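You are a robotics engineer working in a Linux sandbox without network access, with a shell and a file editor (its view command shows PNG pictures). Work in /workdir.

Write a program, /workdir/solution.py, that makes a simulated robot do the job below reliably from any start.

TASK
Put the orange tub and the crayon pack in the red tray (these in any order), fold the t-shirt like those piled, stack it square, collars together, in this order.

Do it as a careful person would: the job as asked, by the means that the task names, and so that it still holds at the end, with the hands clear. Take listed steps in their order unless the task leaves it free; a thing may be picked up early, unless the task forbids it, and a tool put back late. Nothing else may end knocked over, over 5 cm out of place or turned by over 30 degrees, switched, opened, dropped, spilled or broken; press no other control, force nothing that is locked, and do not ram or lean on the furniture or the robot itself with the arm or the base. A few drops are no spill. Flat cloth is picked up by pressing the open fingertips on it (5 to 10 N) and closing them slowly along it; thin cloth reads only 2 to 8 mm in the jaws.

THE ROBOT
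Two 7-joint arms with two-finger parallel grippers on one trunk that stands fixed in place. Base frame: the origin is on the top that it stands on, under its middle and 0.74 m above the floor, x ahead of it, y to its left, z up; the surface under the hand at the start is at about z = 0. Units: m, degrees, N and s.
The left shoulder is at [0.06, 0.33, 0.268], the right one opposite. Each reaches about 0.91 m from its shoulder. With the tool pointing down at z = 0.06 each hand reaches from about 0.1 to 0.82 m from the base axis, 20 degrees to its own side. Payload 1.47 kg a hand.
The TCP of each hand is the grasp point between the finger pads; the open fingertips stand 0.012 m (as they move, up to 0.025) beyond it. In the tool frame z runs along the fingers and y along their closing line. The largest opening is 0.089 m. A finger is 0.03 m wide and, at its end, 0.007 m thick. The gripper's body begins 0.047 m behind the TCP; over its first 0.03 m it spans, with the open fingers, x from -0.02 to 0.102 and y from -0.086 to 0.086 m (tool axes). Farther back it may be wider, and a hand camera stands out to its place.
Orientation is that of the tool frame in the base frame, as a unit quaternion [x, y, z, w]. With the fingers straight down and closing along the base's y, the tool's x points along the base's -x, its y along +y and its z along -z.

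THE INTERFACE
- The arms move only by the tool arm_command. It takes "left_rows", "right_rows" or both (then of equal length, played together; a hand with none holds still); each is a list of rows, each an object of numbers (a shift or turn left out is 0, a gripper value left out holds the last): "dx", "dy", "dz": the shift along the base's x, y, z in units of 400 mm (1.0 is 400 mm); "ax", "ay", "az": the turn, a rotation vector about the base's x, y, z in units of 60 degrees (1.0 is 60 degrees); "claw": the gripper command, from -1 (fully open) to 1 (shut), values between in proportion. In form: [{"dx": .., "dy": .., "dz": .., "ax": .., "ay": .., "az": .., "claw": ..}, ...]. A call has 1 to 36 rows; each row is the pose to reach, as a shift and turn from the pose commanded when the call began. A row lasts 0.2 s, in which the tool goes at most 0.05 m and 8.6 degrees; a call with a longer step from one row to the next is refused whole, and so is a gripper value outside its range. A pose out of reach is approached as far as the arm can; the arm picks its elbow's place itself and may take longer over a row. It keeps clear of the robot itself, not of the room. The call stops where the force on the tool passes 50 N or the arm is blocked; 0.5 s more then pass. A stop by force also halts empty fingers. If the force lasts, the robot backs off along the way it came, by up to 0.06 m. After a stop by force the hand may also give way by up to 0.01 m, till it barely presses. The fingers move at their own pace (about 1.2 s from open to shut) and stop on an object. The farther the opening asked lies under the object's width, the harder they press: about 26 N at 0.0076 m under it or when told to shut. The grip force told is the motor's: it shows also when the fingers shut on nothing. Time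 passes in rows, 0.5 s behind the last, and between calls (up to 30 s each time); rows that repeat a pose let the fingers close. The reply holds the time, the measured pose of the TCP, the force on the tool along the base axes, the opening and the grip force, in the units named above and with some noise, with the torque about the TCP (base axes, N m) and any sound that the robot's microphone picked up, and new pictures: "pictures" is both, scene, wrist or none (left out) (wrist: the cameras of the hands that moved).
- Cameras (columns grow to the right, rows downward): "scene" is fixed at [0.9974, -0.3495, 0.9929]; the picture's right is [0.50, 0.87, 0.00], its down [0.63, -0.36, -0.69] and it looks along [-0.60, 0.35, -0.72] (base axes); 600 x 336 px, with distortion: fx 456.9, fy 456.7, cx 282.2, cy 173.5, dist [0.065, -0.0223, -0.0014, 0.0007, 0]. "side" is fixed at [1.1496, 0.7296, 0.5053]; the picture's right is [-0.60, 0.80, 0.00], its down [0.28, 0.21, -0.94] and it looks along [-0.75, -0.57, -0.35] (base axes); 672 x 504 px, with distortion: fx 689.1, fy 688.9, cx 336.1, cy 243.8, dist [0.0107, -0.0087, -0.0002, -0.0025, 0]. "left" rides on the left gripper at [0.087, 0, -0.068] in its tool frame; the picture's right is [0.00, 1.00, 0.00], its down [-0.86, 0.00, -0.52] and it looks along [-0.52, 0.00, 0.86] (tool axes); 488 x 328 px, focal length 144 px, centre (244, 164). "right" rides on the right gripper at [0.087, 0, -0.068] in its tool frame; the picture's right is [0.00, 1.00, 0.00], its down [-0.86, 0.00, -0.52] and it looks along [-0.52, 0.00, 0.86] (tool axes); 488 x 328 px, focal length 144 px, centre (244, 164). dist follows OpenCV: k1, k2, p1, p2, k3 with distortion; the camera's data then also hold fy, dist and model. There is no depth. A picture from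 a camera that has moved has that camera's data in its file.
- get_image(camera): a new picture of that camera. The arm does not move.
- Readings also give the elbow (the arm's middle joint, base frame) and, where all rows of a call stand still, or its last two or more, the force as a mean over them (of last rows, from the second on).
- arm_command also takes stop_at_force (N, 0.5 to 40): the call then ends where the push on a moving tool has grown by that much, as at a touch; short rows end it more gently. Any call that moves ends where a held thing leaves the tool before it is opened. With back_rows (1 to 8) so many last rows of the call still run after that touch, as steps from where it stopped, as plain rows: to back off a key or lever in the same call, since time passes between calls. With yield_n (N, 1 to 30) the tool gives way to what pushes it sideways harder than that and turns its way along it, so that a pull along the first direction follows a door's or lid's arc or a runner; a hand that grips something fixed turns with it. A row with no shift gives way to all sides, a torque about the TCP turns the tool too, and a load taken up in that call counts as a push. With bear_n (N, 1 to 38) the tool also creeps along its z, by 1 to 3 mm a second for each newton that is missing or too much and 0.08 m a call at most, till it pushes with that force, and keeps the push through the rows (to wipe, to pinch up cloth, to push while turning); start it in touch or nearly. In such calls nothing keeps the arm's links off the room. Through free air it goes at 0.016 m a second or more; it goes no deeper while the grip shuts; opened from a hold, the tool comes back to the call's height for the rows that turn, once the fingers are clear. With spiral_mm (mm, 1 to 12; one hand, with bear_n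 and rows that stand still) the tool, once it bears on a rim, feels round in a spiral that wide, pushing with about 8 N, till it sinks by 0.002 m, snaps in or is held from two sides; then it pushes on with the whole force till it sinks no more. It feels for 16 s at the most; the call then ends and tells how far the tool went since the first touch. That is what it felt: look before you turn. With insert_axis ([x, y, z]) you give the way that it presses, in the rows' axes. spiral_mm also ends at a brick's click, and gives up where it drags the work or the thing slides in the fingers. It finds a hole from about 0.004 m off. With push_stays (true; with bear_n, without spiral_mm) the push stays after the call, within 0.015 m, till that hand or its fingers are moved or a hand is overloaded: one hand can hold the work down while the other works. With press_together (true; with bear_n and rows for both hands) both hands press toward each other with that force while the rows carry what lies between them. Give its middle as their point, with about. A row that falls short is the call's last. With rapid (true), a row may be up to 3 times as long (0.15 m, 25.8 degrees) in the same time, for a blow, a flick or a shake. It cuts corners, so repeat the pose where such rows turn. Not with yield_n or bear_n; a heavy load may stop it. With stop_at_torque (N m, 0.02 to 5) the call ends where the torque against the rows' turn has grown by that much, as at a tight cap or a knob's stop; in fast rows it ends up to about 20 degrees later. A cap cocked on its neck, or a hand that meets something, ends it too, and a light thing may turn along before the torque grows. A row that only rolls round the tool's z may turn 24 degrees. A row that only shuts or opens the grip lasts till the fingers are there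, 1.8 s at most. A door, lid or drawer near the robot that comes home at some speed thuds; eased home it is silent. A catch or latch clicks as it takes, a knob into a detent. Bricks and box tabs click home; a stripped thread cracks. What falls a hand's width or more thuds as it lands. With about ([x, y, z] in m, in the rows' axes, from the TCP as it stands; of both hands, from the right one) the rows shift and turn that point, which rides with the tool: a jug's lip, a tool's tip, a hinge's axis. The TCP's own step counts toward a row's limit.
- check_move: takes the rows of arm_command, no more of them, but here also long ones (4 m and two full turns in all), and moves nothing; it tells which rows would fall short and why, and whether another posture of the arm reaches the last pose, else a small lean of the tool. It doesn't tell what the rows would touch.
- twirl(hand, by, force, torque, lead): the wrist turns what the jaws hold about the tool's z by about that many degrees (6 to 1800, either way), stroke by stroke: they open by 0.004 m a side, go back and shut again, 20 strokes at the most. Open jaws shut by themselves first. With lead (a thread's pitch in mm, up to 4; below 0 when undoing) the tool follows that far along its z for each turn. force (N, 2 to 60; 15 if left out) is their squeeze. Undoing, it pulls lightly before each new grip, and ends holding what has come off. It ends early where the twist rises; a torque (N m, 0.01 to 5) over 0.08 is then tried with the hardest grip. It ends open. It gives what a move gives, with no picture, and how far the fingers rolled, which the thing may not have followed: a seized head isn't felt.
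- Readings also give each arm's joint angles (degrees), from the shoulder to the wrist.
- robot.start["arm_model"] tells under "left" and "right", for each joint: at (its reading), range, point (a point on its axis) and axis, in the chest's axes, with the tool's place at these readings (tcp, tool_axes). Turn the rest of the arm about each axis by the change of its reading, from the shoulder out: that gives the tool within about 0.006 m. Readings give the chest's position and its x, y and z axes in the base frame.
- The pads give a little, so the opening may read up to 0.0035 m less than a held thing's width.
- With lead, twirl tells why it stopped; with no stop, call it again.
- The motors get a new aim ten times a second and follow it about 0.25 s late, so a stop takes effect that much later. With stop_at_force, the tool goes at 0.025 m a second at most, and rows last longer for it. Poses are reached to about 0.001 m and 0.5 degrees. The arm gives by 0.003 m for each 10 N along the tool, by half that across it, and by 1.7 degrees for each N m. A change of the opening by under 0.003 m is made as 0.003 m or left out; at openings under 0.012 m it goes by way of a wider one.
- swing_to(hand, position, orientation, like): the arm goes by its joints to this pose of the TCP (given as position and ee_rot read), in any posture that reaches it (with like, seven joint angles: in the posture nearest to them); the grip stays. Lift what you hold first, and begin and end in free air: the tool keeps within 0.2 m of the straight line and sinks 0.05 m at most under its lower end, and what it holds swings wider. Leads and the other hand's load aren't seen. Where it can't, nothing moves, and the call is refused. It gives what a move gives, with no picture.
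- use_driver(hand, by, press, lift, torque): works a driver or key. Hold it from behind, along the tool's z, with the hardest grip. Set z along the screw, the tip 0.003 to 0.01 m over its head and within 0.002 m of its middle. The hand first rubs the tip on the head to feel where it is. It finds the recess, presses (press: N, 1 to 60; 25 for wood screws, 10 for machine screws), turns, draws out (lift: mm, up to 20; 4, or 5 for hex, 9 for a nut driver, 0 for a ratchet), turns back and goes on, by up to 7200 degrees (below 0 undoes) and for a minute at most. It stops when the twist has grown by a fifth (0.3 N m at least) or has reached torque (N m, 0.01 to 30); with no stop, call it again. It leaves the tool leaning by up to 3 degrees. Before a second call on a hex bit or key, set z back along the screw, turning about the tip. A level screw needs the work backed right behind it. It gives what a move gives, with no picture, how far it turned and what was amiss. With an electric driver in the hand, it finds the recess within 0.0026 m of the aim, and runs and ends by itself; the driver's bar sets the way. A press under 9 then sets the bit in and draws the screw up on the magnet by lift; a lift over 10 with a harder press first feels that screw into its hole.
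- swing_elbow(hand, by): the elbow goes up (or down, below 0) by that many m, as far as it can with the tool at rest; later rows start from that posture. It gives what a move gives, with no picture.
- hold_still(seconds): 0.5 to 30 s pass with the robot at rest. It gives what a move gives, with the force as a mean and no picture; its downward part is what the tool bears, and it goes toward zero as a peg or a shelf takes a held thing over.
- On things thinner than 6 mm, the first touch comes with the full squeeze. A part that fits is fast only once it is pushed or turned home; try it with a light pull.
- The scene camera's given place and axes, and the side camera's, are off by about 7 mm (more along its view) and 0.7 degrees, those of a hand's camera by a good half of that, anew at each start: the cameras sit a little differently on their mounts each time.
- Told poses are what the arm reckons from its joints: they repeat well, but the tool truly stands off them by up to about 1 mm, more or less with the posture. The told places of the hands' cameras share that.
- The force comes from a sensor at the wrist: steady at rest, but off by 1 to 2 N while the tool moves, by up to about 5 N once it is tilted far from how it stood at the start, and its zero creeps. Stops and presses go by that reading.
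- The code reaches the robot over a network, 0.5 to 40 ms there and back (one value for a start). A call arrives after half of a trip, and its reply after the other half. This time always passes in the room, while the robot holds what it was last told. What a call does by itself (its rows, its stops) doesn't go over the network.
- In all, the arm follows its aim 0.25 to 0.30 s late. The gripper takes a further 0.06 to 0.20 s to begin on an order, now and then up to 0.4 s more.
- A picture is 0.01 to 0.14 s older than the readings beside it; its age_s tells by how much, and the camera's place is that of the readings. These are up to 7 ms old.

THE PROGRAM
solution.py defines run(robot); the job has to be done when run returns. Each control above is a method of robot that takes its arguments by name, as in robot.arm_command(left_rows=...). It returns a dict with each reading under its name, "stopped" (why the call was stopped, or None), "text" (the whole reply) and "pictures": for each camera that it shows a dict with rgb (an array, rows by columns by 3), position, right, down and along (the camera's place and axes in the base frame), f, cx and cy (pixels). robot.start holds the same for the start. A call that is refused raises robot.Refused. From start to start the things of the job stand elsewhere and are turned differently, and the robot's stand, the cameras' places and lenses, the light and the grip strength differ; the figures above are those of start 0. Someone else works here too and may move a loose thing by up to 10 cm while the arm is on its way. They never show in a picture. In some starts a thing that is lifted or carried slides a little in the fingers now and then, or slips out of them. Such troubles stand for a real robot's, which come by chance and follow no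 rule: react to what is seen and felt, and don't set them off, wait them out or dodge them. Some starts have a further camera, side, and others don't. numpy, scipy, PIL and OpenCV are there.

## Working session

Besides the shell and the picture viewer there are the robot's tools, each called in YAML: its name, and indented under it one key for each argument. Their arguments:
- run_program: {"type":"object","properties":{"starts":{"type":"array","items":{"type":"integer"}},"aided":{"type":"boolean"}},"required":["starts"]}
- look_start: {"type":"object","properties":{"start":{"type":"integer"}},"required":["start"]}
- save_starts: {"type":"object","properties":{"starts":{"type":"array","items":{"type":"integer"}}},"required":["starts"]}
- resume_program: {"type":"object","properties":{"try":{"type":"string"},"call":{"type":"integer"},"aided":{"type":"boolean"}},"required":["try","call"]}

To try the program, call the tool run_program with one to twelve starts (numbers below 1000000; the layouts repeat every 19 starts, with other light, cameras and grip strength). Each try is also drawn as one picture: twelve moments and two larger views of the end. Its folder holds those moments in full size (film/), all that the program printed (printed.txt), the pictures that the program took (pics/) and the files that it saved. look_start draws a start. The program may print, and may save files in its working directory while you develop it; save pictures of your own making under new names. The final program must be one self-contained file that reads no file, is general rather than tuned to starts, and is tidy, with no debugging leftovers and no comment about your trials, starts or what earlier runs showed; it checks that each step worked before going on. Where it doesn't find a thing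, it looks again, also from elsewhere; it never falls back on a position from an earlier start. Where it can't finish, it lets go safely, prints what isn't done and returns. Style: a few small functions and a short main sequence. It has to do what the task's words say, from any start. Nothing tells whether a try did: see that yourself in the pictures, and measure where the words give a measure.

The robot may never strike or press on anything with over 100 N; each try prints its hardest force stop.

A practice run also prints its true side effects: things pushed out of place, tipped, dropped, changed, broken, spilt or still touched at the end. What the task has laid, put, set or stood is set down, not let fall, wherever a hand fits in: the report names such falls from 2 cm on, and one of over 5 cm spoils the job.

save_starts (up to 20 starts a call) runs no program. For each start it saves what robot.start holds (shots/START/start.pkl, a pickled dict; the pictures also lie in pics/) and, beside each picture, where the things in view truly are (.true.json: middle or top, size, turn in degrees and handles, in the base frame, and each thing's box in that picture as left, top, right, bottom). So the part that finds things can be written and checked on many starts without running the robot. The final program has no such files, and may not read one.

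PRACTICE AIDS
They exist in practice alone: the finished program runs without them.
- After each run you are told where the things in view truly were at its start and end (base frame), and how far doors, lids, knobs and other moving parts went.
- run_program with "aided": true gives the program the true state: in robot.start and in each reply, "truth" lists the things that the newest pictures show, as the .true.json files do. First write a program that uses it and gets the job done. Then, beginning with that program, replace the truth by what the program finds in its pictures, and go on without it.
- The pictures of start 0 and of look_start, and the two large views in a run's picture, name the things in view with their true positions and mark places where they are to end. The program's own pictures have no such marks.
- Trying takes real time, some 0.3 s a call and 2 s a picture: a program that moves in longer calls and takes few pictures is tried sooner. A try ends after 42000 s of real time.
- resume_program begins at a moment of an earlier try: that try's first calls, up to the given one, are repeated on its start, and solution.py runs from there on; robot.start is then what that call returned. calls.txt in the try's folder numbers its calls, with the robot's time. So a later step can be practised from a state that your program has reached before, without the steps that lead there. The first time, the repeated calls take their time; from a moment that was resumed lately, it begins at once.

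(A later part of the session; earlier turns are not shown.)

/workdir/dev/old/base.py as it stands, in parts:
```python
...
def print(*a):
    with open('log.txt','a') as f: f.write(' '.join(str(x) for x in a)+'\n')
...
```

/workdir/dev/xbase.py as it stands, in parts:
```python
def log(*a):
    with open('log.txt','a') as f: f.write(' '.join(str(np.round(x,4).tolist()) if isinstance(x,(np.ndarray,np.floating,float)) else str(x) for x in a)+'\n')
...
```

```bash
cd /workdir && cat dev/p5_*.py dev/p6_*.py; cat dev/xbase.py dev/x4.py
```

```text
# ---------------------------------------------------------------- folding

PRESS = 8.0  # N, on cloth that is pinched up
CREASE_SHARE = 0.52  # of the shirt's length, from its shoulders to the first fold
SIDE_FOLD = 0.09  # from the shirt's middle line


def pinch(arms, poses, opening, thickness):
    """Presses the open fingertips on the cloth and shuts them. A hand that has less than the
    thickness of all layers in its jaws tries again, wider. True if both hold cloth."""
    hands = HANDS
    for wider in (0, 0.006, 0.012, 0.018):
        gap = opening + wider
        if wider:
            arms.jaws(hands, gap)
        arms.move({hand: up(poses[hand], 0.015) for hand in hands}, opening=gap)
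        arms.move({hand: poses[hand] for hand in hands}, step=0.02)
        for _ in range(3):
            light = [hand for hand in hands if arms.force(hand) < PRESS / 2]
            if light:
                arms.jaws(light, gap, bear_n=PRESS)
        arms.jaws(hands, gap, 0, bear_n=PRESS)
        hands = [hand for hand in hands if arms.opening(hand) < thickness]
        if not hands:
            break
    return holding(arms)


def holding(arms):
    return all(arms.opening(hand) > 0.0015 for hand in HANDS)


def let_go(arms, opening):
    arms.jaws(HANDS, opening)
    arms.rise(HANDS, max(arms.at[hand][2] for hand in HANDS) + 0.06)


def take_shirt(arms, see, grips, opening, thickness):
    """Pinches the shirt with both hands where grips says, and raises it a little. Gives its sheet."""
    sheet = None
    for _ in range(4):
        before, sheet = sheet, see(arms)
        poses = grips(sheet)
        arms.swing("left", up(poses["left"], 0.1))
        arms.go({"right": up(poses["right"], 0.1)}, opening=opening)
        seen_twice = before and distance(before.middle(), sheet.middle()) < 0.01
        if not seen_twice and has_moved(sheet, arms.picture("right"), 0.004):
            continue
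        if pinch(arms, poses, opening, thickness):
            if arms.move({hand: up(p, 0.04) for hand, p in poses.items()}, step=0.02) and holding(arms):
                return sheet
            arms.move({hand: up(p, 0.01) for hand, p in poses.items()}, step=0.02)
        let_go(arms, opening)
    raise Trouble("the shirt could not be pinched up")


def carry(arms, *stops, **options):
    arms.go(*stops, step=0.035, **options)
    if not holding(arms):
        raise Trouble("the shirt slipped out of a hand")


def fold_in_half(arms):
    """Hangs the shirt over the line between its sides and lays it down with the hem half underneath."""
    def crease(sheet):
        v = sheet.v.max() - CREASE_SHARE * sheet.size()[1]
        return sheet.point(sheet.across(v).mean(), v), np.ptp(sheet.across(v)) / 2 - 0.018

    def hands_at(middle, half, z, axis=INWARDS):
        return {hand: tips_at(hand, middle + side * half * heading(axis - 90), z, axis + 90)
                for hand, side in zip(HANDS, (1, -1))}

    def over_place(inwards, z):
        return hands_at(CREASE_PLACE + inwards * heading(INWARDS), half, z)

    sheet = take_shirt(arms, see_open, lambda sheet: hands_at(*crease(sheet), 0.002, sheet.axis), 0.03, 0.0027)
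    middle, half = crease(sheet)
    half += 0.004  # taut
    carry(arms, hands_at(middle, half, 0.08, sheet.axis), hands_at(middle, half, 0.33, sheet.axis),
          hands_at(on_table(-0.15, 0.17), half, 0.33), over_place(0.22, 0.31), rest=2)
    carry(arms, over_place(0.225, 0.215), over_place(0.035, 0.025), over_place(0.008, 0.011))
    let_go(arms, 0.02)
    see_halved(arms)


def fold_onto_pile(arms, pile, top):
    """Hangs the halved shirt from the line of its far side fold and lays it on the pile in a Z:
    first the near side, then back over it the front, which takes the far side under itself."""
    def crease_middle(sheet):
        v = np.mean([sheet.along(sheet.u.mean() + u)[0] for u in (-0.1, 0, 0.1)])
        return sheet.point(sheet.across(v + 0.025).mean(), v)

    def hands_at(start, axis, u, z, taut=0.0, tilt=0.0, lead=0.0):
        """The left hand at the shoulder, the right at the crease. They are close, so their wrists tilt apart."""
        grips = {"left": (u, 0.18 + taut, tilt - 12), "right": (u - lead, 0.022 - taut, tilt + 9)}
        return {hand: tips_at(hand, start + u * heading(axis - 90) + v * heading(axis), z, axis, turn)
                for hand, (u, v, turn) in grips.items()}

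    def over_pile(u, height, tilt=0.0, lead=0.0):
        return hands_at(pile.middle() - 0.105 * heading(pile.axis), pile.axis, u, top + height, 0.003, tilt, lead)

    sheet = take_shirt(arms, see_halved, lambda sheet: hands_at(crease_middle(sheet), sheet.axis, SIDE_FOLD, 0.003),
                       0.046, 0.0057)
    carry(arms, hands_at(crease_middle(sheet), sheet.axis, SIDE_FOLD - 0.03, 0.3),
          over_pile(-0.1, 0.35), over_pile(0.083, 0.345), rest=2)
    carry(arms, over_pile(-0.178, 0.09, tilt=4, lead=0.017), over_pile(-0.08, 0.12))
    carry(arms, over_pile(0.051, 0.03), over_pile(0.071, 0.017))
    let_go(arms, 0.028)


def pat_flat(arms, pile, top):
    """Presses the near fold down with the open fingertips."""
    spots = [pile.middle() + pile.point(u, v) for u, v in ((-0.04, -0.048), (-0.07, -0.048), (-0.06, 0.04))]
    downs = [pose(xy, top + 0.012, wrist_yaw("left", xy, pile.axis + 90)) for xy in spots]
    make_room(arms, "left")
    arms.swing("left", up(downs[0], 0.16))
    for down in downs:
        arms.go({"left": up(down, 0.08)}, {"left": up(down, 0.045)}, opening=OPEN)
        arms.move({"left": down}, step=0.01, stop_at_force=15)
        arms.rise(["left"], down[2] + 0.08)


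def check_stack(arms, pile):
    """The stack's outline has to keep the size and the edges of a folded shirt on the pile."""
    stack = Sheet(see_pile(arms, pile.middle(), 0.058).outline - pile.middle(), pile.axis)
    edges = np.abs([[stack.u.min(), stack.v.min()], [stack.u.max(), stack.v.max()]])
    overhang = edges - np.array([WIDTH, LENGTH]) / 2
    if max(np.abs(overhang).max(), np.abs(overhang.sum(0)).max()) > 0.025:
        raise Trouble("the shirt is not square on its pile")


# ---------------------------------------------------------------- moving the pile

def slide_pile(arms, pile):
    """Presses the open fingertips on the pile and draws it to the stacking place. Gives its height."""
    def over(xy, axis, z):
        yaw = wrist_yaw("left", pile.middle(), 200) + wrap(axis - pile.axis)
        return {"left": pose(xy + 0.005 * heading(yaw), z, yaw, -22)}

    arms.go(over(pile.middle(), pile.axis, 0.12), over(pile.middle(), pile.axis, 0.085), opening=0.08)
    arms.move(over(pile.middle(), pile.axis, 0.03), step=0.01, stop_at_force=2)
    touch = arms.at["left"][2]
    arms.move(over(pile.middle(), pile.axis, touch - 0.011), rest=1)
    arms.move(over(STACK_PLACE, INWARDS, touch - 0.011), step=0.02)
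    arms.rise(["left"], touch + 0.06)
    return touch - 0.019


def draw_pile_near(arms, pile):
    """Gives the pile as it then lies, and its height."""
    for _ in range(5):
        top = slide_pile(arms, pile)
        pile = see_pile(arms, arms.at["left"][:2])
        if distance(pile.middle(), STACK_PLACE) < 0.022 and abs(wrap(pile.axis - INWARDS)) < 6:
            return pile, top
    raise Trouble("the pile did not come near")


def push_pile(arms, start, start_way, end, end_way):
    """Pushes the pile's foot with both fingertips, along a smooth curve so that it turns with them.
    Gives the place that it should have come to."""
    def behind(xy, way, gap=0.0, z=0.019):
        yaw = arms.at["left"][3] + wrap(way - arms.at["left"][3])
        return {"left": pose(xy - (to_middle + gap) * heading(way), z, yaw, 20)}

    to_middle = WIDTH / 2 + 0.014
    curve = CubicHermiteSpline([0, 1], [start, end], distance(start, end) * heading([start_way, end_way]).T)
    arms.swing("left", behind(start, start_way, 0.04, 0.14)["left"])
    arms.go(behind(start, start_way, 0.04, 0.05), opening=OPEN)
    arms.move(behind(start, start_way, 0.04), *[behind(curve(t), bearing(curve(t, 1))) for t in np.linspace(0, 1, 15)],
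              step=0.02)
    way = arms.at["left"][3]
    reached = arms.at["left"][:2] + to_middle * heading(way)
    arms.move(behind(reached, way, 0.03), step=0.03)
    arms.rise(["left"], 0.14)
    return reached


def put_pile_back(arms, home):
    """Pushes the pile, with what lies on it, back to where it stood."""
    near = STACK_PLACE
    for _ in range(5):
        pile = see_pile(arms, near, 0.055)
        way, rest = ALONG + wrap(pile.axis - ALONG, 90), home.middle() - pile.middle()
        if np.linalg.norm(rest) < 0.035:
            return
        if abs(wrap(bearing(rest) - way)) > 40:
            break
        end_way = home.axis - 90 if np.linalg.norm(rest) > 0.15 else way
        near = push_pile(arms, pile.middle(), way, home.middle(), end_way)
    raise Trouble("the pile is not back in its place")


# ---------------------------------------------------------------- the job

def set_down(arms):
    """Lowers whatever is still held till it rests, and lets it go."""
    hands = [hand for hand in HANDS if 0.0015 < arms.opening(hand) < 0.05 and arms.reply[hand + "_grasp_force"] > 2]
    if hands:
        arms.move({hand: up(arms.at[hand], 0.035 - arms.at[hand][2]) for hand in hands}, step=0.02, stop_at_force=3)
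        arms.jaws(hands, 0.06)
    arms.rise(HANDS, 0.14)


def attempt(arms, what, step, *arguments):
    """Runs one step. If it fails, lets go and says so."""
    try:
        step(arms, *arguments)
        return True
    except (Trouble, arms.robot.Refused) as reason:
        print(f"Not done: {what} ({reason}).")
        with suppress(Trouble, arms.robot.Refused):
            set_down(arms)
        return False


def stack_shirt(arms, home):
    pile, top = draw_pile_near(arms, home)
    fold_onto_pile(arms, pile, top)
    pat_flat(arms, pile, top)
    check_stack(arms, pile)


def fold_and_stack(arms):
    fold_in_half(arms)
    home = see_pile(arms, see_pile(arms, on_table(0.33, 0.24)).middle())
    attempt(arms, "folding the shirt onto its pile", stack_shirt, home)
    attempt(arms, "putting the pile back", put_pile_back, home)


def run(robot):
    arms = Arms(robot)
    if attempt(arms, "filling the tray, and with it the shirt", fill_tray):
        attempt(arms, "folding and stacking the shirt", fold_and_stack)

def log(*a):
    with open('log.txt','a') as f: f.write(' '.join(str(np.round(x,4).tolist()) if isinstance(x,(np.ndarray,np.floating,float)) else str(x) for x in a)+'\n')
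class Spy:
    def __init__(s,robot): s.r=robot; s.start=robot.start; s.Refused=robot.Refused; s.n=0; s.truth={}; s.note(robot.start)
    def note(s,o):
        for t in (o.get('truth') or []):
            if not(t['name'].startswith('folded') and t['centre'][2]<0.02): s.truth[t['name']]=t
    def __getattr__(s,k):
        def f(**kw):
            o=getattr(s.r,k)(**kw); s.n+=1; s.note(o)
            if k in('arm_command','swing_to'):
                hs=[h for h in HANDS if h+'_rows' in kw or kw.get('hand')==h]
                log(f"[{s.n}] t={o['clock']}",*[f"{h[0].upper()} {np.round(TB(o[h+'_position']),3).tolist()} F{o[h+'_ft_force']} op{o[h+'_opening']}" for h in hs],(o['stopped'] or '')[:100],'SHORT' if 'out of reach' in o['text'] else '')
            else: log(f"[{s.n}] {k} {kw.get('camera','')}")
            return o
        return f
def TB(p): return np.array([(np.array(p[:2])-EDGE)@heading(ALONG),(np.array(p[:2])-EDGE)@heading(INWARDS),*p[2:3]])
def which(robot):
    k=np.concatenate([np.asarray(robot.start['pictures'][c]['rgb']).mean((0,1)) for c in ('scene','left')]); s=min(VAR,key=lambda s:np.abs(k-IDS[s]).sum()); log('id',s,np.abs(k-IDS[s]).sum()); return s
def watch(arms,*cams):
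    for c in cams:
        if c in arms.robot.start['pictures']: arms.robot.get_image(camera=c)

V={'W1':dict(turn=14,dv=0.0,u=-0.19,t0=0,dv0=0),'W2':dict(turn=14,dv=0.025,u=-0.19,t0=0,dv0=0),'W3':dict(turn=20,dv=0.035,u=-0.192,t0=0,dv0=0),'W4':dict(turn=10,dv=0.025,u=-0.19,t0=10,dv0=-0.01)}
VAR={4:'W1',23:'W2',42:'W3',61:'W4',10:'W1',29:'W2',48:'W3',67:'W4',9:'W1',28:'W2',47:'W3',66:'W4'}
def tlog(arms,tag):
    T=arms.robot.truth; log('TRUTH',tag,T['blue t-shirt'],T.get('folded blue t-shirt'))
def fold_onto_pile(arms, pile, top):
    def grip_line(sheet, u=SIDE_FOLD):
        v = np.mean([sheet.along(sheet.u.mean() + u)[0] for u in (-0.1, 0, 0.1)])
        return sheet.point(sheet.across(v + 0.025).mean() + u, v + 0.101)
    def hands_at(middle, axis, z, half=0.079, tilt=0.0):
        return {hand: tips_at(hand, middle + v * heading(axis), z, axis, tilt + apart)
                for hand, v, apart in zip(HANDS, (half, -half), (-12, 9))}
    def over_pile(u, height, tilt=0.0, turn=0.0, v=0.0):
        return hands_at(pile.middle() + pile.point(u, v - 0.004), pile.axis - turn, top + height, 0.082, tilt)
    sheet = take_shirt(arms, see_halved, lambda sheet: hands_at(grip_line(sheet), sheet.axis, 0.003), 0.046, 0.0057)
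    carry(arms, hands_at(grip_line(sheet, SIDE_FOLD - 0.03), sheet.axis, 0.3),
          over_pile(-0.1, 0.35), over_pile(0.083, 0.345, 0, P['t0'], P['dv0']), rest=2)
    carry(arms, over_pile(P['u'], 0.09, 4, P['turn'], P['dv']), over_pile(-0.08, 0.12, 0, P['turn']/3, P['dv']/3))
    carry(arms, over_pile(0.051, 0.03), over_pile(0.071, 0.017))
    let_go(arms, 0.028)
def run(robot):
    global P
    s=which(robot); log('VAR',s,VAR[s]); P=V[VAR[s]]; arms=Arms(Spy(robot)); fill_tray(arms)
    fold_in_half(arms)
    home = see_pile(arms, see_pile(arms, on_table(0.33, 0.24)).middle())
    pile, top = draw_pile_near(arms, home)
    fold_onto_pile(arms, pile, top)
    see_pile(arms, pile.middle(), 0.058); tlog(arms,'laid'); watch(arms,'scene','side')
```

```bash
cd /workdir && python3 tools/tr.py 029 0; python3 tools/fres.py 029; cat tools/tr.py tools/fres.py
```

```text
  4 top 0.081 corners (-85,-108,60) (-94,96,52) (88,-106,57) (88,95,67) hem (-16,83,43) (15,81,43) neck (5,104,44)
  9 top 0.083 corners (-73,-111,75) (-95,93,45) (93,-107,64) (93,97,63) hem (0,72,43) (25,91,43) neck (10,104,43)
 10 top 0.073 corners (-77,-108,62) (-96,105,46) (97,-104,50) (96,100,57) hem (-8,75,45) (36,87,43) neck (19,112,43)
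 23 top 0.079 corners (-73,-99,64) (-86,105,53) (88,-101,70) (90,100,63) hem (-8,96,43) (21,88,43) neck (8,112,53)
 28 top 0.07 corners (-43,-89,56) (-64,85,62) (168,-57,43) (150,119,48) hem (-11,1,45) (-20,23,45) neck (-58,5,43)
 29 top 0.077 corners (-69,-101,56) (-84,109,57) (89,-108,65) (91,94,64) hem (-8,97,43) (12,80,43) neck (21,105,45)
 42 top 0.078 corners (-73,-93,69) (-80,111,53) (97,-101,67) (104,99,60) hem (6,92,43) (41,82,43) neck (18,111,45)
 47 top 0.077 corners (-78,-93,59) (-84,110,55) (85,-108,55) (90,98,60) hem (0,97,43) (19,89,44) neck (11,108,46)
 48 top 0.078 corners (-88,-89,68) (-88,109,48) (91,-100,57) (91,101,66) hem (-10,101,43) (26,91,43) neck (15,114,44)
 61 top 0.088 corners (-61,-101,75) (-77,124,52) (88,-100,64) (91,116,59) hem (9,74,45) (20,77,47) neck (9,120,34)
 66 top 0.087 corners (-75,-101,67) (-85,101,53) (83,-109,62) (92,100,63) hem (-2,87,43) (25,84,45) neck (11,107,43)
 67 top 0.073 corners (-79,-92,54) (-87,111,46) (76,-108,55) (91,97,56) hem (4,96,43) (23,88,47) neck (7,112,45)
   4 pile [179. 217.] stack u  -92   99 v -119  115 size [191. 234.] | end size [193. 232.] home off 374 mm -13 deg pics 4 1
   9 pile [181. 218.] stack u  -94   99 v -121  115 size [193. 237.] | end size [194. 240.] home off 409 mm 19 deg pics 4 1
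  10 pile [179. 217.] stack u  -92  103 v -111  121 size [195. 233.] | end size [196. 236.] home off 397 mm 157 deg pics 4 1
  23 pile [180. 217.] stack u  -84   98 v -113  123 size [182. 237.] | end size [184. 241.] home off 376 mm -14 deg pics 4 1
  28 pile [257. 306.] stack u -110  122 v -140  147 size [232. 287.] | end size [235. 289.] home off 409 mm -160 deg pics 10 1
  29 pile [180. 216.] stack u  -83  101 v -118  118 size [183. 236.] | end size [185. 241.] home off 395 mm -25 deg pics 4 1
  42 pile [196. 217.] stack u  -93  100 v -111  121 size [192. 231.] | end size [195. 234.] home off 369 mm -19 deg pics 4 1
  47 pile [180. 217.] stack u  -83   98 v -112  115 size [181. 227.] | end size [183. 230.] home off 397 mm 20 deg pics 5 1
  48 pile [180. 218.] stack u  -92   99 v -107  123 size [191. 231.] | end size [193. 231.] home off 400 mm -27 deg pics 4 1
  61 pile [179. 218.] stack u  -82   98 v -114  124 size [180. 238.] | end size [182. 241.] home off 372 mm -16 deg pics 4 1
  66 pile [180. 218.] stack u  -87   97 v -116  118 size [185. 234.] | end size [187. 237.] home off 403 mm 20 deg pics 4 1
  67 pile [180. 217.] stack u  -84   96 v -111  116 size [180. 228.] | end size [183. 234.] home off 394 mm -21 deg pics 4 1
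import sys,re,glob,numpy as np,ast
hd=lambda a:np.array([np.cos(np.radians(a)),np.sin(np.radians(a))])
for d in sorted(glob.glob(f'/workdir/runs/{sys.argv[1]}_*'),key=lambda d:int(d.split('start')[-1])):
    ls=[l for l in open(d+'/log.txt') if l.startswith('TRUTH')]
    for i in ([int(x) for x in sys.argv[2:]] or [-1]):
        if not -len(ls)<=i<len(ls): continue
        s,p=[ast.literal_eval(x) for x in re.findall(r'\{.*?\}',ls[i])]; c=np.array(p['centre'][:2]); a=p['yaw']+90
        f=lambda q:'(%d,%d,%d)'%(1e3*(q[:2]-c)@hd(a-90),1e3*(q[:2]-c)@hd(a),1e3*q[2])
        cs=sorted(map(np.array,s['corners']),key=lambda q:((q[:2]-c)@hd(a-90)>0,(q[:2]-c)@hd(a)))
        print(d.split('start')[-1].rjust(3),'top',s['top_z'],'corners',*map(f,cs),'hem',*[f(np.array(q)) for q in s['own_corners'][:2]],'neck',f(np.array(s['neck'])))
# fres.py RUN... : ortho views (pile before | stack at work place | stack at home) and measures, from pics/
import sys,os,glob; sys.path.insert(0,'/workdir/tools'); from geo import *
G={}; exec(''.join(open(f).read() for f in sorted(glob.glob('/workdir/dev/p[0-24]_*.py'))),G)
hd=G['heading']; Sheet=G['Sheet']
def load(f,errs):
    cam=loadpic(f); cam={k:np.array(v) if isinstance(v,list) else v for k,v in cam.items()}
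    e=np.median(errs,0); cam['position']=cam['position']+e@np.array([cam['right'],cam['down'],cam['along']]); return cam
def find(cam,z):
    r=[s for s in map(G['folded_shirt'],G['cloth_outlines'](cam,z)) if s]
    return min(r,key=lambda s:G['distance'](s.middle(),cam['position'])) if r else None
def tile(cam,c,a,z,txt,box=None):
    im=ortho(cam,c,a-90,0.3,0.3,0.001,z)[:300,:300]; im=np.clip(im*(215/np.percentile(im.max(2),90)),0,255).astype(np.uint8).copy()
    if box: cv2.rectangle(im,(150-94,150-114),(150+94,150+114),(255,255,0),1)
    cv2.putText(im,txt,(3,14),0,0.5,(255,0,0),1); return im
tiles=[]
for run in sorted([d for r in sys.argv[1:] for d in glob.glob(f'/workdir/runs/{r}_*') if os.path.exists(d+'/calls.txt')],key=lambda d:int(d.split('start')[-1])):
    s=run.split('start')[-1]; P=sorted(glob.glob(run+'/pics/*_*.png')); L=[f for f in P if f.endswith('left.png')][1:]
    lastR=[f for f in P if f.endswith('right.png')][-1]
    errs=[e for e in (G['mount_error']({k:np.array(v) if isinstance(v,list) else v for k,v in loadpic(f).items()}) for f in L) if e is not None] or [np.zeros(3)]
    bef=[f for f in L if f<lastR]; aft=[f for f in L if f>lastR]
    if not aft: print(s,'no stack'); continue
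    pile=find(load(bef[-1],errs),0.035); home=find(load(bef[2],errs),0.035); c1=load(aft[0],errs); c2=load(aft[-1],errs); st=find(c1,0.058); fin=find(c2,0.055)
    o=Sheet(st.outline-pile.middle(),pile.axis)
    print(s.rjust(4),'pile',(pile.size()*1e3).round(),'stack u %4.0f %4.0f v %4.0f %4.0f'%tuple(1e3*np.array([o.u.min(),o.u.max(),o.v.min(),o.v.max()])),'size',(o.size()*1e3).round(),'| end size',(fin.size()*1e3).round(),'home off %.0f mm %.0f deg'%(1e3*G['distance'](fin.middle(),home.middle()),G['wrap'](fin.axis-home.axis)),'pics',len(bef),len(aft))
    tiles.append(np.hstack([tile(c1,pile.middle(),pile.axis,0.058,s,True),tile(c2,fin.middle(),fin.axis,0.055,s+' end')]))
while len(tiles)%3: tiles.append(np.zeros_like(tiles[0]))
save('/workdir/out/a.png',np.vstack([np.hstack(tiles[i:i+3]) for i in range(0,len(tiles),3)]))
```

```bash
cd /workdir && for s in 28 4; do echo == $s; grep -n "" runs/029_start$s/log.txt | cut -c1-200 | sed -n '55,140p'; done
```

```text
== 28
55:[53] get_image right
56:[54] t=92.5 L [0.12, 0.27, 0.22] F[-0.3, 0.1, 0.3] op0.0203 R [-0.339, 0.066, 0.306] F[-0.1, 0.4, -0.2] op0.0889  
57:[55] t=94.7 R [-0.537, 0.002, 0.25] F[0.0, 0.0, 0.6] op0.0889  
58:[56] t=96.4 L [0.26, 0.255, 0.207] F[-0.7, -0.8, 0.3] op0.0203  
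59:[57] t=97.4 L [0.26, 0.254, 0.208] F[-0.4, -0.5, 0.2] op0.0733  
60:[58] get_image left
61:[59] t=98.3 L [0.261, 0.254, 0.208] F[-0.6, -0.6, 0.0] op0.0889 R [-0.536, 0.002, 0.25] F[-0.4, -0.2, 0.4] op0.0889  
62:[60] t=99.1 R [-0.536, 0.002, 0.25] F[0.0, 0.2, 0.1] op0.0889  
63:[61] t=100.9 L [0.311, 0.309, 0.207] F[-0.6, -0.7, 0.4] op0.0889  
64:[62] t=102.7 L [0.313, 0.311, 0.208] F[-0.3, -0.6, 0.3] op0.0889  
65:[63] get_image left
66:[64] t=104.2 L [0.377, 0.299, 0.086] F[-0.4, -0.5, 0.3] op0.0801  
67:[65] t=106.1 L [0.376, 0.299, 0.062] F[-0.6, -0.6, 0.1] op0.0801 stopped in row 4 (left hand): the force on the tool changed by as much as was asked; the commanded p 
68:[66] t=107.2 L [0.377, 0.299, 0.058] F[-1.2, -0.6, 3.6] op0.0801 stopped in row 2 (left hand): the force on the tool passed its limit at 50 N (the readings are from  
69:[67] t=112.0 L [-0.006, 0.151, 0.05] F[-0.4, -0.8, 0.5] op0.0801  
70:[68] t=113.2 L [-0.005, 0.151, 0.121] F[-0.6, -0.4, -0.1] op0.0801  
71:[69] t=114.0 L [-0.006, 0.151, 0.14] F[0.0, -0.3, -0.3] op0.0801 R [-0.536, 0.002, 0.25] F[0.0, -0.2, 0.2] op0.0889  
72:[70] t=114.8 R [-0.536, 0.002, 0.25] F[-0.1, 0.0, 0.2] op0.0889  
73:[71] t=116.0 L [-0.075, 0.167, 0.208] F[0.1, -0.8, 0.7] op0.0801  
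74:[72] t=117.0 L [-0.074, 0.165, 0.207] F[-0.5, -1.0, 0.5] op0.0889  
75:[73] get_image left
76:[74] t=118.1 L [-0.115, 0.196, 0.238] F[0.1, -0.8, 0.4] op0.0889  
77:[75] t=119.1 L [-0.115, 0.196, 0.237] F[-0.4, -0.8, 0.1] op0.0889  
78:[76] get_image left
79:[77] t=120.2 L [-0.035, 0.166, 0.208] F[-0.4, -0.7, 0.1] op0.0889  
80:[78] t=121.2 L [-0.035, 0.166, 0.208] F[-0.2, -0.6, 0.1] op0.0889  
81:[79] get_image left
82:[80] t=122.5 L [-0.075, 0.246, 0.228] F[-0.2, -0.9, 0.4] op0.0889  
83:[81] t=123.5 L [-0.074, 0.245, 0.228] F[-0.6, -0.7, 0.3] op0.0889  
84:[82] get_image left
85:[83] t=125.0 L [-0.075, 0.125, 0.208] F[-0.3, -0.7, 0.5] op0.0889  
86:[84] t=126.0 L [-0.075, 0.126, 0.208] F[-0.2, -0.5, 0.6] op0.0889  
87:[85] get_image left
88:[86] t=128.1 L [0.106, 0.205, 0.207] F[-0.6, -1.2, 0.4] op0.0889  
89:[87] t=129.2 L [0.105, 0.206, 0.208] F[-1.1, -1.6, 0.3] op0.0889  
90:[88] get_image left
91:[89] t=131.1 L [0.232, 0.231, 0.085] F[-0.3, -0.3, 0.4] op0.0801  
92:[90] t=133.0 L [0.231, 0.231, 0.061] F[-0.5, -0.5, 0.9] op0.0801 stopped in row 4 (left hand): the force on the tool changed by as much as was asked; the commanded p 
93:[91] t=134.0 L [0.232, 0.23, 0.056] F[-0.7, -0.3, 7.1] op0.0809  
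94:[92] t=137.2 L [0.006, 0.154, 0.055] F[0.2, 3.3, 7.7] op0.0811  
95:[93] t=138.2 L [0.002, 0.154, 0.105] F[-0.3, 0.4, -0.4] op0.0801 stopped in row 3 (left hand): the held thing left the tool; the commanded pose is now the measured o 
96:[94] t=139.1 L [0.002, 0.154, 0.121] F[-0.2, 0.3, 0.1] op0.0801  
97:[95] t=139.9 L [0.002, 0.155, 0.14] F[-0.2, 0.1, 0.2] op0.0801 R [-0.536, 0.003, 0.25] F[-0.2, 0.1, 0.2] op0.0889  
98:[96] t=140.7 R [-0.536, 0.003, 0.25] F[-0.1, -0.2, 0.3] op0.0889  
99:[97] t=144.6 L [-0.068, 0.169, 0.208] F[-0.3, -0.9, 0.6] op0.0801  
100:[98] t=145.6 L [-0.067, 0.169, 0.208] F[-0.5, -0.3, 0.4] op0.0889  
101:[99] get_image left
102:[100] t=146.5 L [-0.067, 0.169, 0.208] F[-0.5, -0.6, 0.4] op0.0889 R [-0.536, 0.003, 0.25] F[-0.4, 0.1, 0.1] op0.0889  
103:[101] t=148.6 L [0.12, 0.27, 0.22] F[-0.4, -0.2, -0.2] op0.0889  
104:[102] t=151.0 R [-0.339, 0.066, 0.306] F[-0.1, 0.2, 0.2] op0.0889  
105:[103] get_image right
106:[104] t=152.8 L [-0.252, 0.199, 0.13] F[0.1, 0.0, 0.6] op0.0889  
107:[105] t=158.1 R [-0.253, 0.031, 0.13] F[-0.1, 0.6, 0.3] op0.0455  
108:[106] get_image right
109:[107] t=159.7 L [-0.253, 0.198, 0.045] F[-0.3, 0.0, 0.1] op0.046 R [-0.252, 0.031, 0.045] F[-0.2, -0.1, 0.2] op0.0455  
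110:[108] t=160.5 L [-0.252, 0.198, 0.03] F[0.1, -0.1, 0.6] op0.046 R [-0.251, 0.032, 0.031] F[-0.4, -0.3, 1.6] op0.0455  
111:[109] t=161.3 L [-0.252, 0.197, 0.029] F[-1.0, 1.5, 4.8] op0.0463 R [-0.251, 0.031, 0.03] F[-0.5, -0.4, 3.8] op0.046  
112:[110] t=162.1 R [-0.251, 0.031, 0.029] F[-0.1, -0.5, 5.7] op0.046  
113:[111] t=167.9 L [-0.252, 0.196, 0.03] F[0.1, -1.2, 4.4] op0.0068 R [-0.249, 0.032, 0.03] F[0.4, 0.7, 8.0] op0.0073  
114:[112] t=169.0 L [-0.253, 0.2, 0.069] F[0.2, -1.3, -0.6] op0.0068 R [-0.255, 0.031, 0.064] F[-0.8, 1.2, -0.4] op0.0073  
115:[113] t=174.0 L [0.085, 0.229, 0.415] F[1.5, -1.9, -0.1] op0.0068 R [0.071, 0.059, 0.404] F[-1.4, 1.8, -0.6] op0.0065  
116:[114] t=177.6 L [-0.071, 0.233, 0.19] F[1.6, -2.5, -0.3] op0.0068 R [-0.081, 0.059, 0.19] F[-2.1, 2.3, -0.2] op0.006  
117:[115] t=179.4 L [0.073, 0.229, 0.087] F[1.6, -2.0, 0.5] op0.0068 R [0.065, 0.056, 0.083] F[-2.0, 2.0, 0.5] op0.006  
118:[116] t=180.8 L [0.072, 0.229, 0.087] F[-0.2, 0.4, 0.2] op0.0281 R [0.064, 0.056, 0.082] F[0.3, 0.1, -0.2] op0.0281  
119:[117] t=182.0 L [0.073, 0.229, 0.147] F[-0.5, -0.1, 0.1] op0.0281 R [0.065, 0.056, 0.146] F[0.6, 0.5, 0.2] op0.0281  
120:[118] t=182.8 L [0.073, 0.229, 0.147] F[-0.5, 0.3, 0.2] op0.0281 R [0.065, 0.056, 0.147] F[0.3, 0.4, 0.3] op0.0281  
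121:[119] t=186.8 R [-0.535, 0.003, 0.249] F[-0.2, 0.4, -0.1] op0.0884  
122:[120] t=190.2 L [-0.065, 0.159, 0.208] F[-0.4, -0.8, 0.5] op0.0281  
123:[121] t=191.8 L [-0.066, 0.158, 0.207] F[-0.5, -0.8, 0.5] op0.0889  
124:[122] get_image left
125:TRUTH laid {'name': 'blue t-shirt', 'centre': [0.559, 0.232, 0.049], 'corners': [[0.561, 0.103, 0.043], [0.694, 0.222, 0.048], [0.54, 0.375, 0.062], [0.411, 0.256, 0.056]], 'top_z': 0.07, 'own_cor
126:[123] get_image scene
127:[124] get_image side
== 4
55:[53] get_image right
56:[54] t=84.1 L [0.12, 0.269, 0.22] F[0.0, 0.0, 0.1] op0.0195 R [-0.339, 0.065, 0.306] F[0.3, 0.3, 0.5] op0.089  
57:[55] t=86.2 R [-0.537, 0.003, 0.249] F[0.2, 0.2, 0.0] op0.089  
58:[56] t=87.8 L [0.26, 0.254, 0.207] F[0.1, -0.3, 0.0] op0.0195  
59:[57] t=89.3 L [0.261, 0.256, 0.209] F[-0.1, -0.1, 0.0] op0.0883  
60:[58] get_image left
61:[59] t=90.1 L [0.261, 0.256, 0.209] F[-0.1, 0.0, 0.0] op0.0883 R [-0.537, 0.003, 0.25] F[0.1, 0.1, 0.3] op0.089  
62:[60] t=90.8 R [-0.536, 0.003, 0.25] F[0.1, 0.5, 0.0] op0.089  
63:[61] t=92.3 L [0.312, 0.213, 0.207] F[0.4, 0.1, 0.3] op0.0883  
64:[62] t=93.3 L [0.311, 0.213, 0.208] F[0.0, 0.1, -0.1] op0.0883  
65:[63] get_image left
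66:[64] t=94.8 L [0.378, 0.197, 0.085] F[-0.1, -0.2, -0.2] op0.0797  
67:[65] t=96.7 L [0.378, 0.198, 0.061] F[0.0, -0.1, 0.0] op0.0797 stopped in row 4 (left hand): the force on the tool changed by as much as was asked; the commanded p 
68:[66] t=97.8 L [0.377, 0.197, 0.057] F[-1.1, -0.5, 3.2] op0.0797 stopped in row 2 (left hand): the force on the tool passed its limit at 50 N (the readings are from  
69:[67] t=102.3 L [-0.0, 0.151, 0.055] F[3.7, 3.4, 9.8] op0.0806  
70:[68] t=103.5 L [-0.005, 0.153, 0.119] F[0.2, -0.2, -0.2] op0.0797  
71:[69] t=104.3 L [-0.005, 0.153, 0.14] F[0.2, 0.0, 0.0] op0.0797 R [-0.535, 0.003, 0.25] F[0.1, 0.6, 0.1] op0.089  
72:[70] t=105.0 R [-0.535, 0.003, 0.25] F[0.0, 0.2, -0.1] op0.089  
73:[71] t=106.8 L [-0.074, 0.169, 0.208] F[0.0, -0.3, -0.3] op0.0797  
74:[72] t=107.7 L [-0.074, 0.168, 0.208] F[0.0, 0.0, -0.1] op0.0883  
75:[73] get_image left
76:[74] t=108.5 L [-0.074, 0.168, 0.208] F[0.0, 0.1, -0.1] op0.0883 R [-0.536, 0.003, 0.25] F[-0.1, 0.3, 0.3] op0.089  
77:[75] t=110.7 L [0.12, 0.27, 0.22] F[0.1, -0.1, 0.0] op0.0883  
78:[76] t=113.0 R [-0.34, 0.066, 0.306] F[0.2, 0.2, -0.1] op0.089  
79:[77] get_image right
80:[78] t=114.7 L [-0.25, 0.197, 0.13] F[0.0, 0.0, 0.1] op0.0883  
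81:[79] t=119.8 R [-0.251, 0.028, 0.129] F[-0.1, 0.5, -0.1] op0.0454  
82:[80] get_image right
83:[81] t=121.3 L [-0.25, 0.196, 0.045] F[-0.1, -0.2, -0.1] op0.0454 R [-0.251, 0.03, 0.046] F[0.0, 0.6, 0.0] op0.0454  
84:[82] t=122.3 L [-0.25, 0.196, 0.031] F[0.2, -0.2, 0.7] op0.0454 R [-0.251, 0.029, 0.031] F[-0.3, -0.2, 3.6] op0.0454  
85:[83] t=123.2 L [-0.25, 0.195, 0.029] F[-1.1, 1.1, 6.4] op0.0461 R [-0.25, 0.029, 0.029] F[0.5, 0.1, 4.3] op0.0454  
86:[84] t=125.5 L [-0.25, 0.193, 0.03] F[-1.9, 0.3, 12.5] op0.0067 R [-0.249, 0.029, 0.031] F[-0.2, 0.7, 8.1] op0.007  
87:[85] t=126.8 L [-0.25, 0.199, 0.068] F[0.9, -1.2, -0.3] op0.0067 R [-0.254, 0.03, 0.066] F[-0.7, 1.0, 0.2] op0.0067  
88:[86] t=132.0 L [0.09, 0.237, 0.414] F[2.1, -2.1, -0.5] op0.0067 R [0.073, 0.067, 0.404] F[-1.7, 2.2, 0.1] op0.0064  
89:[87] t=135.6 L [-0.067, 0.232, 0.19] F[2.0, -2.3, -0.5] op0.0067 R [-0.079, 0.06, 0.188] F[-1.5, 2.2, -0.1] op0.0051  
90:[88] t=137.3 L [0.078, 0.236, 0.087] F[2.0, -2.2, 0.1] op0.0067 R [0.069, 0.065, 0.082] F[-2.4, 1.4, 1.8] op0.0051  
91:[89] t=138.5 L [0.077, 0.237, 0.086] F[-0.1, 0.0, 0.1] op0.0275 R [0.068, 0.063, 0.082] F[1.1, 0.2, 1.4] op0.0282  
92:[90] t=139.8 L [0.077, 0.237, 0.146] F[0.0, -0.1, -0.1] op0.0275 R [0.068, 0.064, 0.145] F[0.3, 0.1, 0.2] op0.0282  
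93:[91] t=140.6 L [0.077, 0.237, 0.146] F[0.1, -0.2, 0.0] op0.0275 R [0.068, 0.064, 0.145] F[0.3, 0.2, 0.3] op0.0282  
94:[92] t=145.1 R [-0.536, 0.002, 0.252] F[0.0, 0.0, 0.1] op0.089  
95:[93] t=148.6 L [-0.062, 0.166, 0.207] F[0.1, 0.0, -0.1] op0.0275  
96:[94] t=150.1 L [-0.062, 0.166, 0.208] F[0.1, 0.0, 0.1] op0.089  
97:[95] get_image left
98:TRUTH laid {'name': 'blue t-shirt', 'centre': [0.558, 0.235, 0.053], 'corners': [[0.415, 0.239, 0.052], [0.571, 0.106, 0.06], [0.688, 0.234, 0.057], [0.541, 0.372, 0.067]], 'top_z': 0.081, 'own_cor
99:[96] get_image scene
100:[97] get_image side
```

```bash
cd /workdir && cat > tools/slides.py <<'E'
import sys,glob,re
for d in sorted([d for r in sys.argv[1:] for d in glob.glob(f'runs/{r}_*')]):
    try: L=open(d+'/log.txt').read().split('\n')
    except: continue
    for i,l in enumerate(L):
        if 'changed by as much' in l and re.search(r'op0\.0(79|80|81)',l) and ' L [' in l:
            print(d[5:].ljust(12),' | '.join(re.sub(r'\[\d+\] t=[\d.]+ L ','',x)[:60].replace('stopped in row','ST').replace(' (left hand)','').replace(', ',',') +('  50N!' if '50 N' in x else '') for x in L[i:i+3]))
E
python3 tools/slides.py 028 029 027 020 019| cut -c1-230; cat runs/029_start28/calls.txt | sed -n 64,70p | cut -c1-600
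```

```text
028_start19  [0.411,0.307,0.061] F[-0.4,0.3,0.3] op0.0801 stopped in  | [0.412,0.307,0.056] F[-3.3,-0.7,7.4] op0.0808   | [0.373,0.293,0.058] F[-1.3,0.5,2.3] op0.0801 stopped in 
028_start19  [0.374,0.293,0.061] F[-0.3,0.5,0.5] op0.0801 stopped in  | [0.374,0.292,0.056] F[-1.0,0.1,7.1] op0.0808   | [-0.0,0.152,0.055] F[2.7,3.2,8.8] op0.0812  
028_start20  [0.376,0.186,0.062] F[0.0,-0.2,0.8] op0.0801 stopped in  | [0.376,0.187,0.056] F[-1.9,-0.4,7.0] op0.0807   | [-0.002,0.149,0.056] F[2.5,3.2,9.0] op0.0807  
028_start21  [0.341,0.194,0.061] F[-1.0,1.1,0.5] op0.0799 stopped in  | [0.344,0.193,0.056] F[-3.5,0.4,5.9] op0.0806   | [-0.001,0.15,0.056] F[1.6,3.1,7.1] op0.0806  
028_start23  [0.376,0.199,0.062] F[-0.1,0.1,0.6] op0.0795 stopped in  | [0.378,0.197,0.056] F[-2.3,-0.4,6.1] op0.0803   | [-0.001,0.151,0.056] F[2.8,2.6,7.4] op0.0809  
028_start24  [0.372,0.238,0.061] F[0.3,-0.3,0.4] op0.0796 stopped in  | [0.373,0.237,0.056] F[-3.1,-0.6,7.3] op0.0808   | [0.0,0.152,0.056] F[3.0,3.4,9.2] op0.0813  
028_start26  [0.359,0.168,0.061] F[-0.4,-0.1,-0.1] op0.0799 stopped i | [0.36,0.167,0.056] F[-2.0,-0.9,5.5] op0.0806   | [-0.001,0.151,0.056] F[2.2,1.5,6.8] op0.0806  
028_start28  [0.377,0.299,0.062] F[-0.2,-0.3,0.2] op0.0801 stopped in | [0.378,0.299,0.056] F[-2.8,-0.9,7.3] op0.0809   | [0.361,0.291,0.058] F[-1.5,0.6,2.7] op0.0801 stopped in 
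028_start28  [0.364,0.293,0.061] F[-0.2,-0.4,0.4] op0.0801 stopped in | [0.366,0.292,0.056] F[-2.1,-1.0,7.1] op0.0809   | [-0.001,0.149,0.056] F[2.1,2.8,9.1] op0.0809  
028_start51  [0.355,0.166,0.061] F[-0.3,0.0,0.5] op0.0795 stopped in  | [0.356,0.166,0.056] F[-1.6,-0.8,6.2] op0.0803   | [-0.001,0.151,0.056] F[3.2,1.7,8.0] op0.0807  
029_start10  [0.398,0.208,0.062] F[-0.1,-0.1,0.3] op0.0796 stopped in | [0.399,0.208,0.057] F[-0.3,0.1,5.3] op0.0804   | [-0.0,0.153,0.057] F[2.2,2.2,6.5] op0.0808  
029_start23  [0.377,0.199,0.061] F[0.2,0.4,0.2] op0.0795 stopped in r | [0.378,0.198,0.056] F[-2.0,-0.1,6.5] op0.0803   | [-0.001,0.151,0.056] F[2.7,2.1,7.6] op0.0809  
029_start28  [0.376,0.299,0.062] F[-0.6,-0.6,0.1] op0.0801 stopped in | [0.377,0.299,0.058] F[-1.2,-0.6,3.6] op0.0801 stopped in  50N! | [-0.006,0.151,0.05] F[-0.4,-0.8,0.5] op0.0801  
029_start28  [0.231,0.231,0.061] F[-0.5,-0.5,0.9] op0.0801 stopped in | [0.232,0.23,0.056] F[-0.7,-0.3,7.1] op0.0809   | [0.006,0.154,0.055] F[0.2,3.3,7.7] op0.0811  
029_start29  [0.398,0.208,0.061] F[0.4,0.4,0.0] op0.0799 stopped in r | [0.399,0.208,0.056] F[-2.5,-1.1,6.2] op0.0809   | [0.0,0.152,0.056] F[2.8,2.4,7.5] op0.0813  
029_start4   [0.378,0.198,0.061] F[0.0,-0.1,0.0] op0.0797 stopped in  | [0.377,0.197,0.057] F[-1.1,-0.5,3.2] op0.0797 stopped in  50N! | [-0.0,0.151,0.055] F[3.7,3.4,9.8] op0.0806  
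029_start47  [0.376,0.298,0.062] F[0.0,0.7,0.2] op0.0799 stopped in r | [0.377,0.298,0.056] F[-2.8,0.0,7.5] op0.0808   | [0.334,0.281,0.058] F[-0.7,0.5,2.8] op0.0804 stopped in 
029_start47  [0.334,0.282,0.062] F[-0.1,0.6,-0.3] op0.0799 stopped in | [0.336,0.282,0.056] F[-2.9,-0.4,8.0] op0.0812   | [-0.001,0.15,0.056] F[1.4,4.2,8.9] op0.0808  
029_start48  [0.401,0.207,0.062] F[0.2,0.4,0.3] op0.0802 stopped in r | [0.401,0.206,0.057] F[-1.4,-0.9,6.3] op0.0809   | [-0.0,0.153,0.056] F[1.8,2.8,7.2] op0.0809  
029_start66  [0.381,0.299,0.061] F[-0.2,-0.2,-0.5] op0.0795 stopped i | [0.381,0.299,0.056] F[-1.9,-0.5,6.7] op0.0808   | [-0.002,0.15,0.056] F[0.8,3.9,8.5] op0.0813  
029_start9   [0.38,0.302,0.061] F[-0.1,0.6,-0.1] op0.0799 stopped in  | [0.38,0.302,0.057] F[-1.4,-0.3,6.8] op0.0808   | [-0.002,0.15,0.056] F[1.1,3.7,8.2] op0.0808  
64 104.2 s arm_command
65 106.1 s arm_command
66 107.2 s arm_command
67 112.0 s arm_command
68 113.2 s arm_command
69 114.0 s arm_command
70 114.8 s arm_command
```

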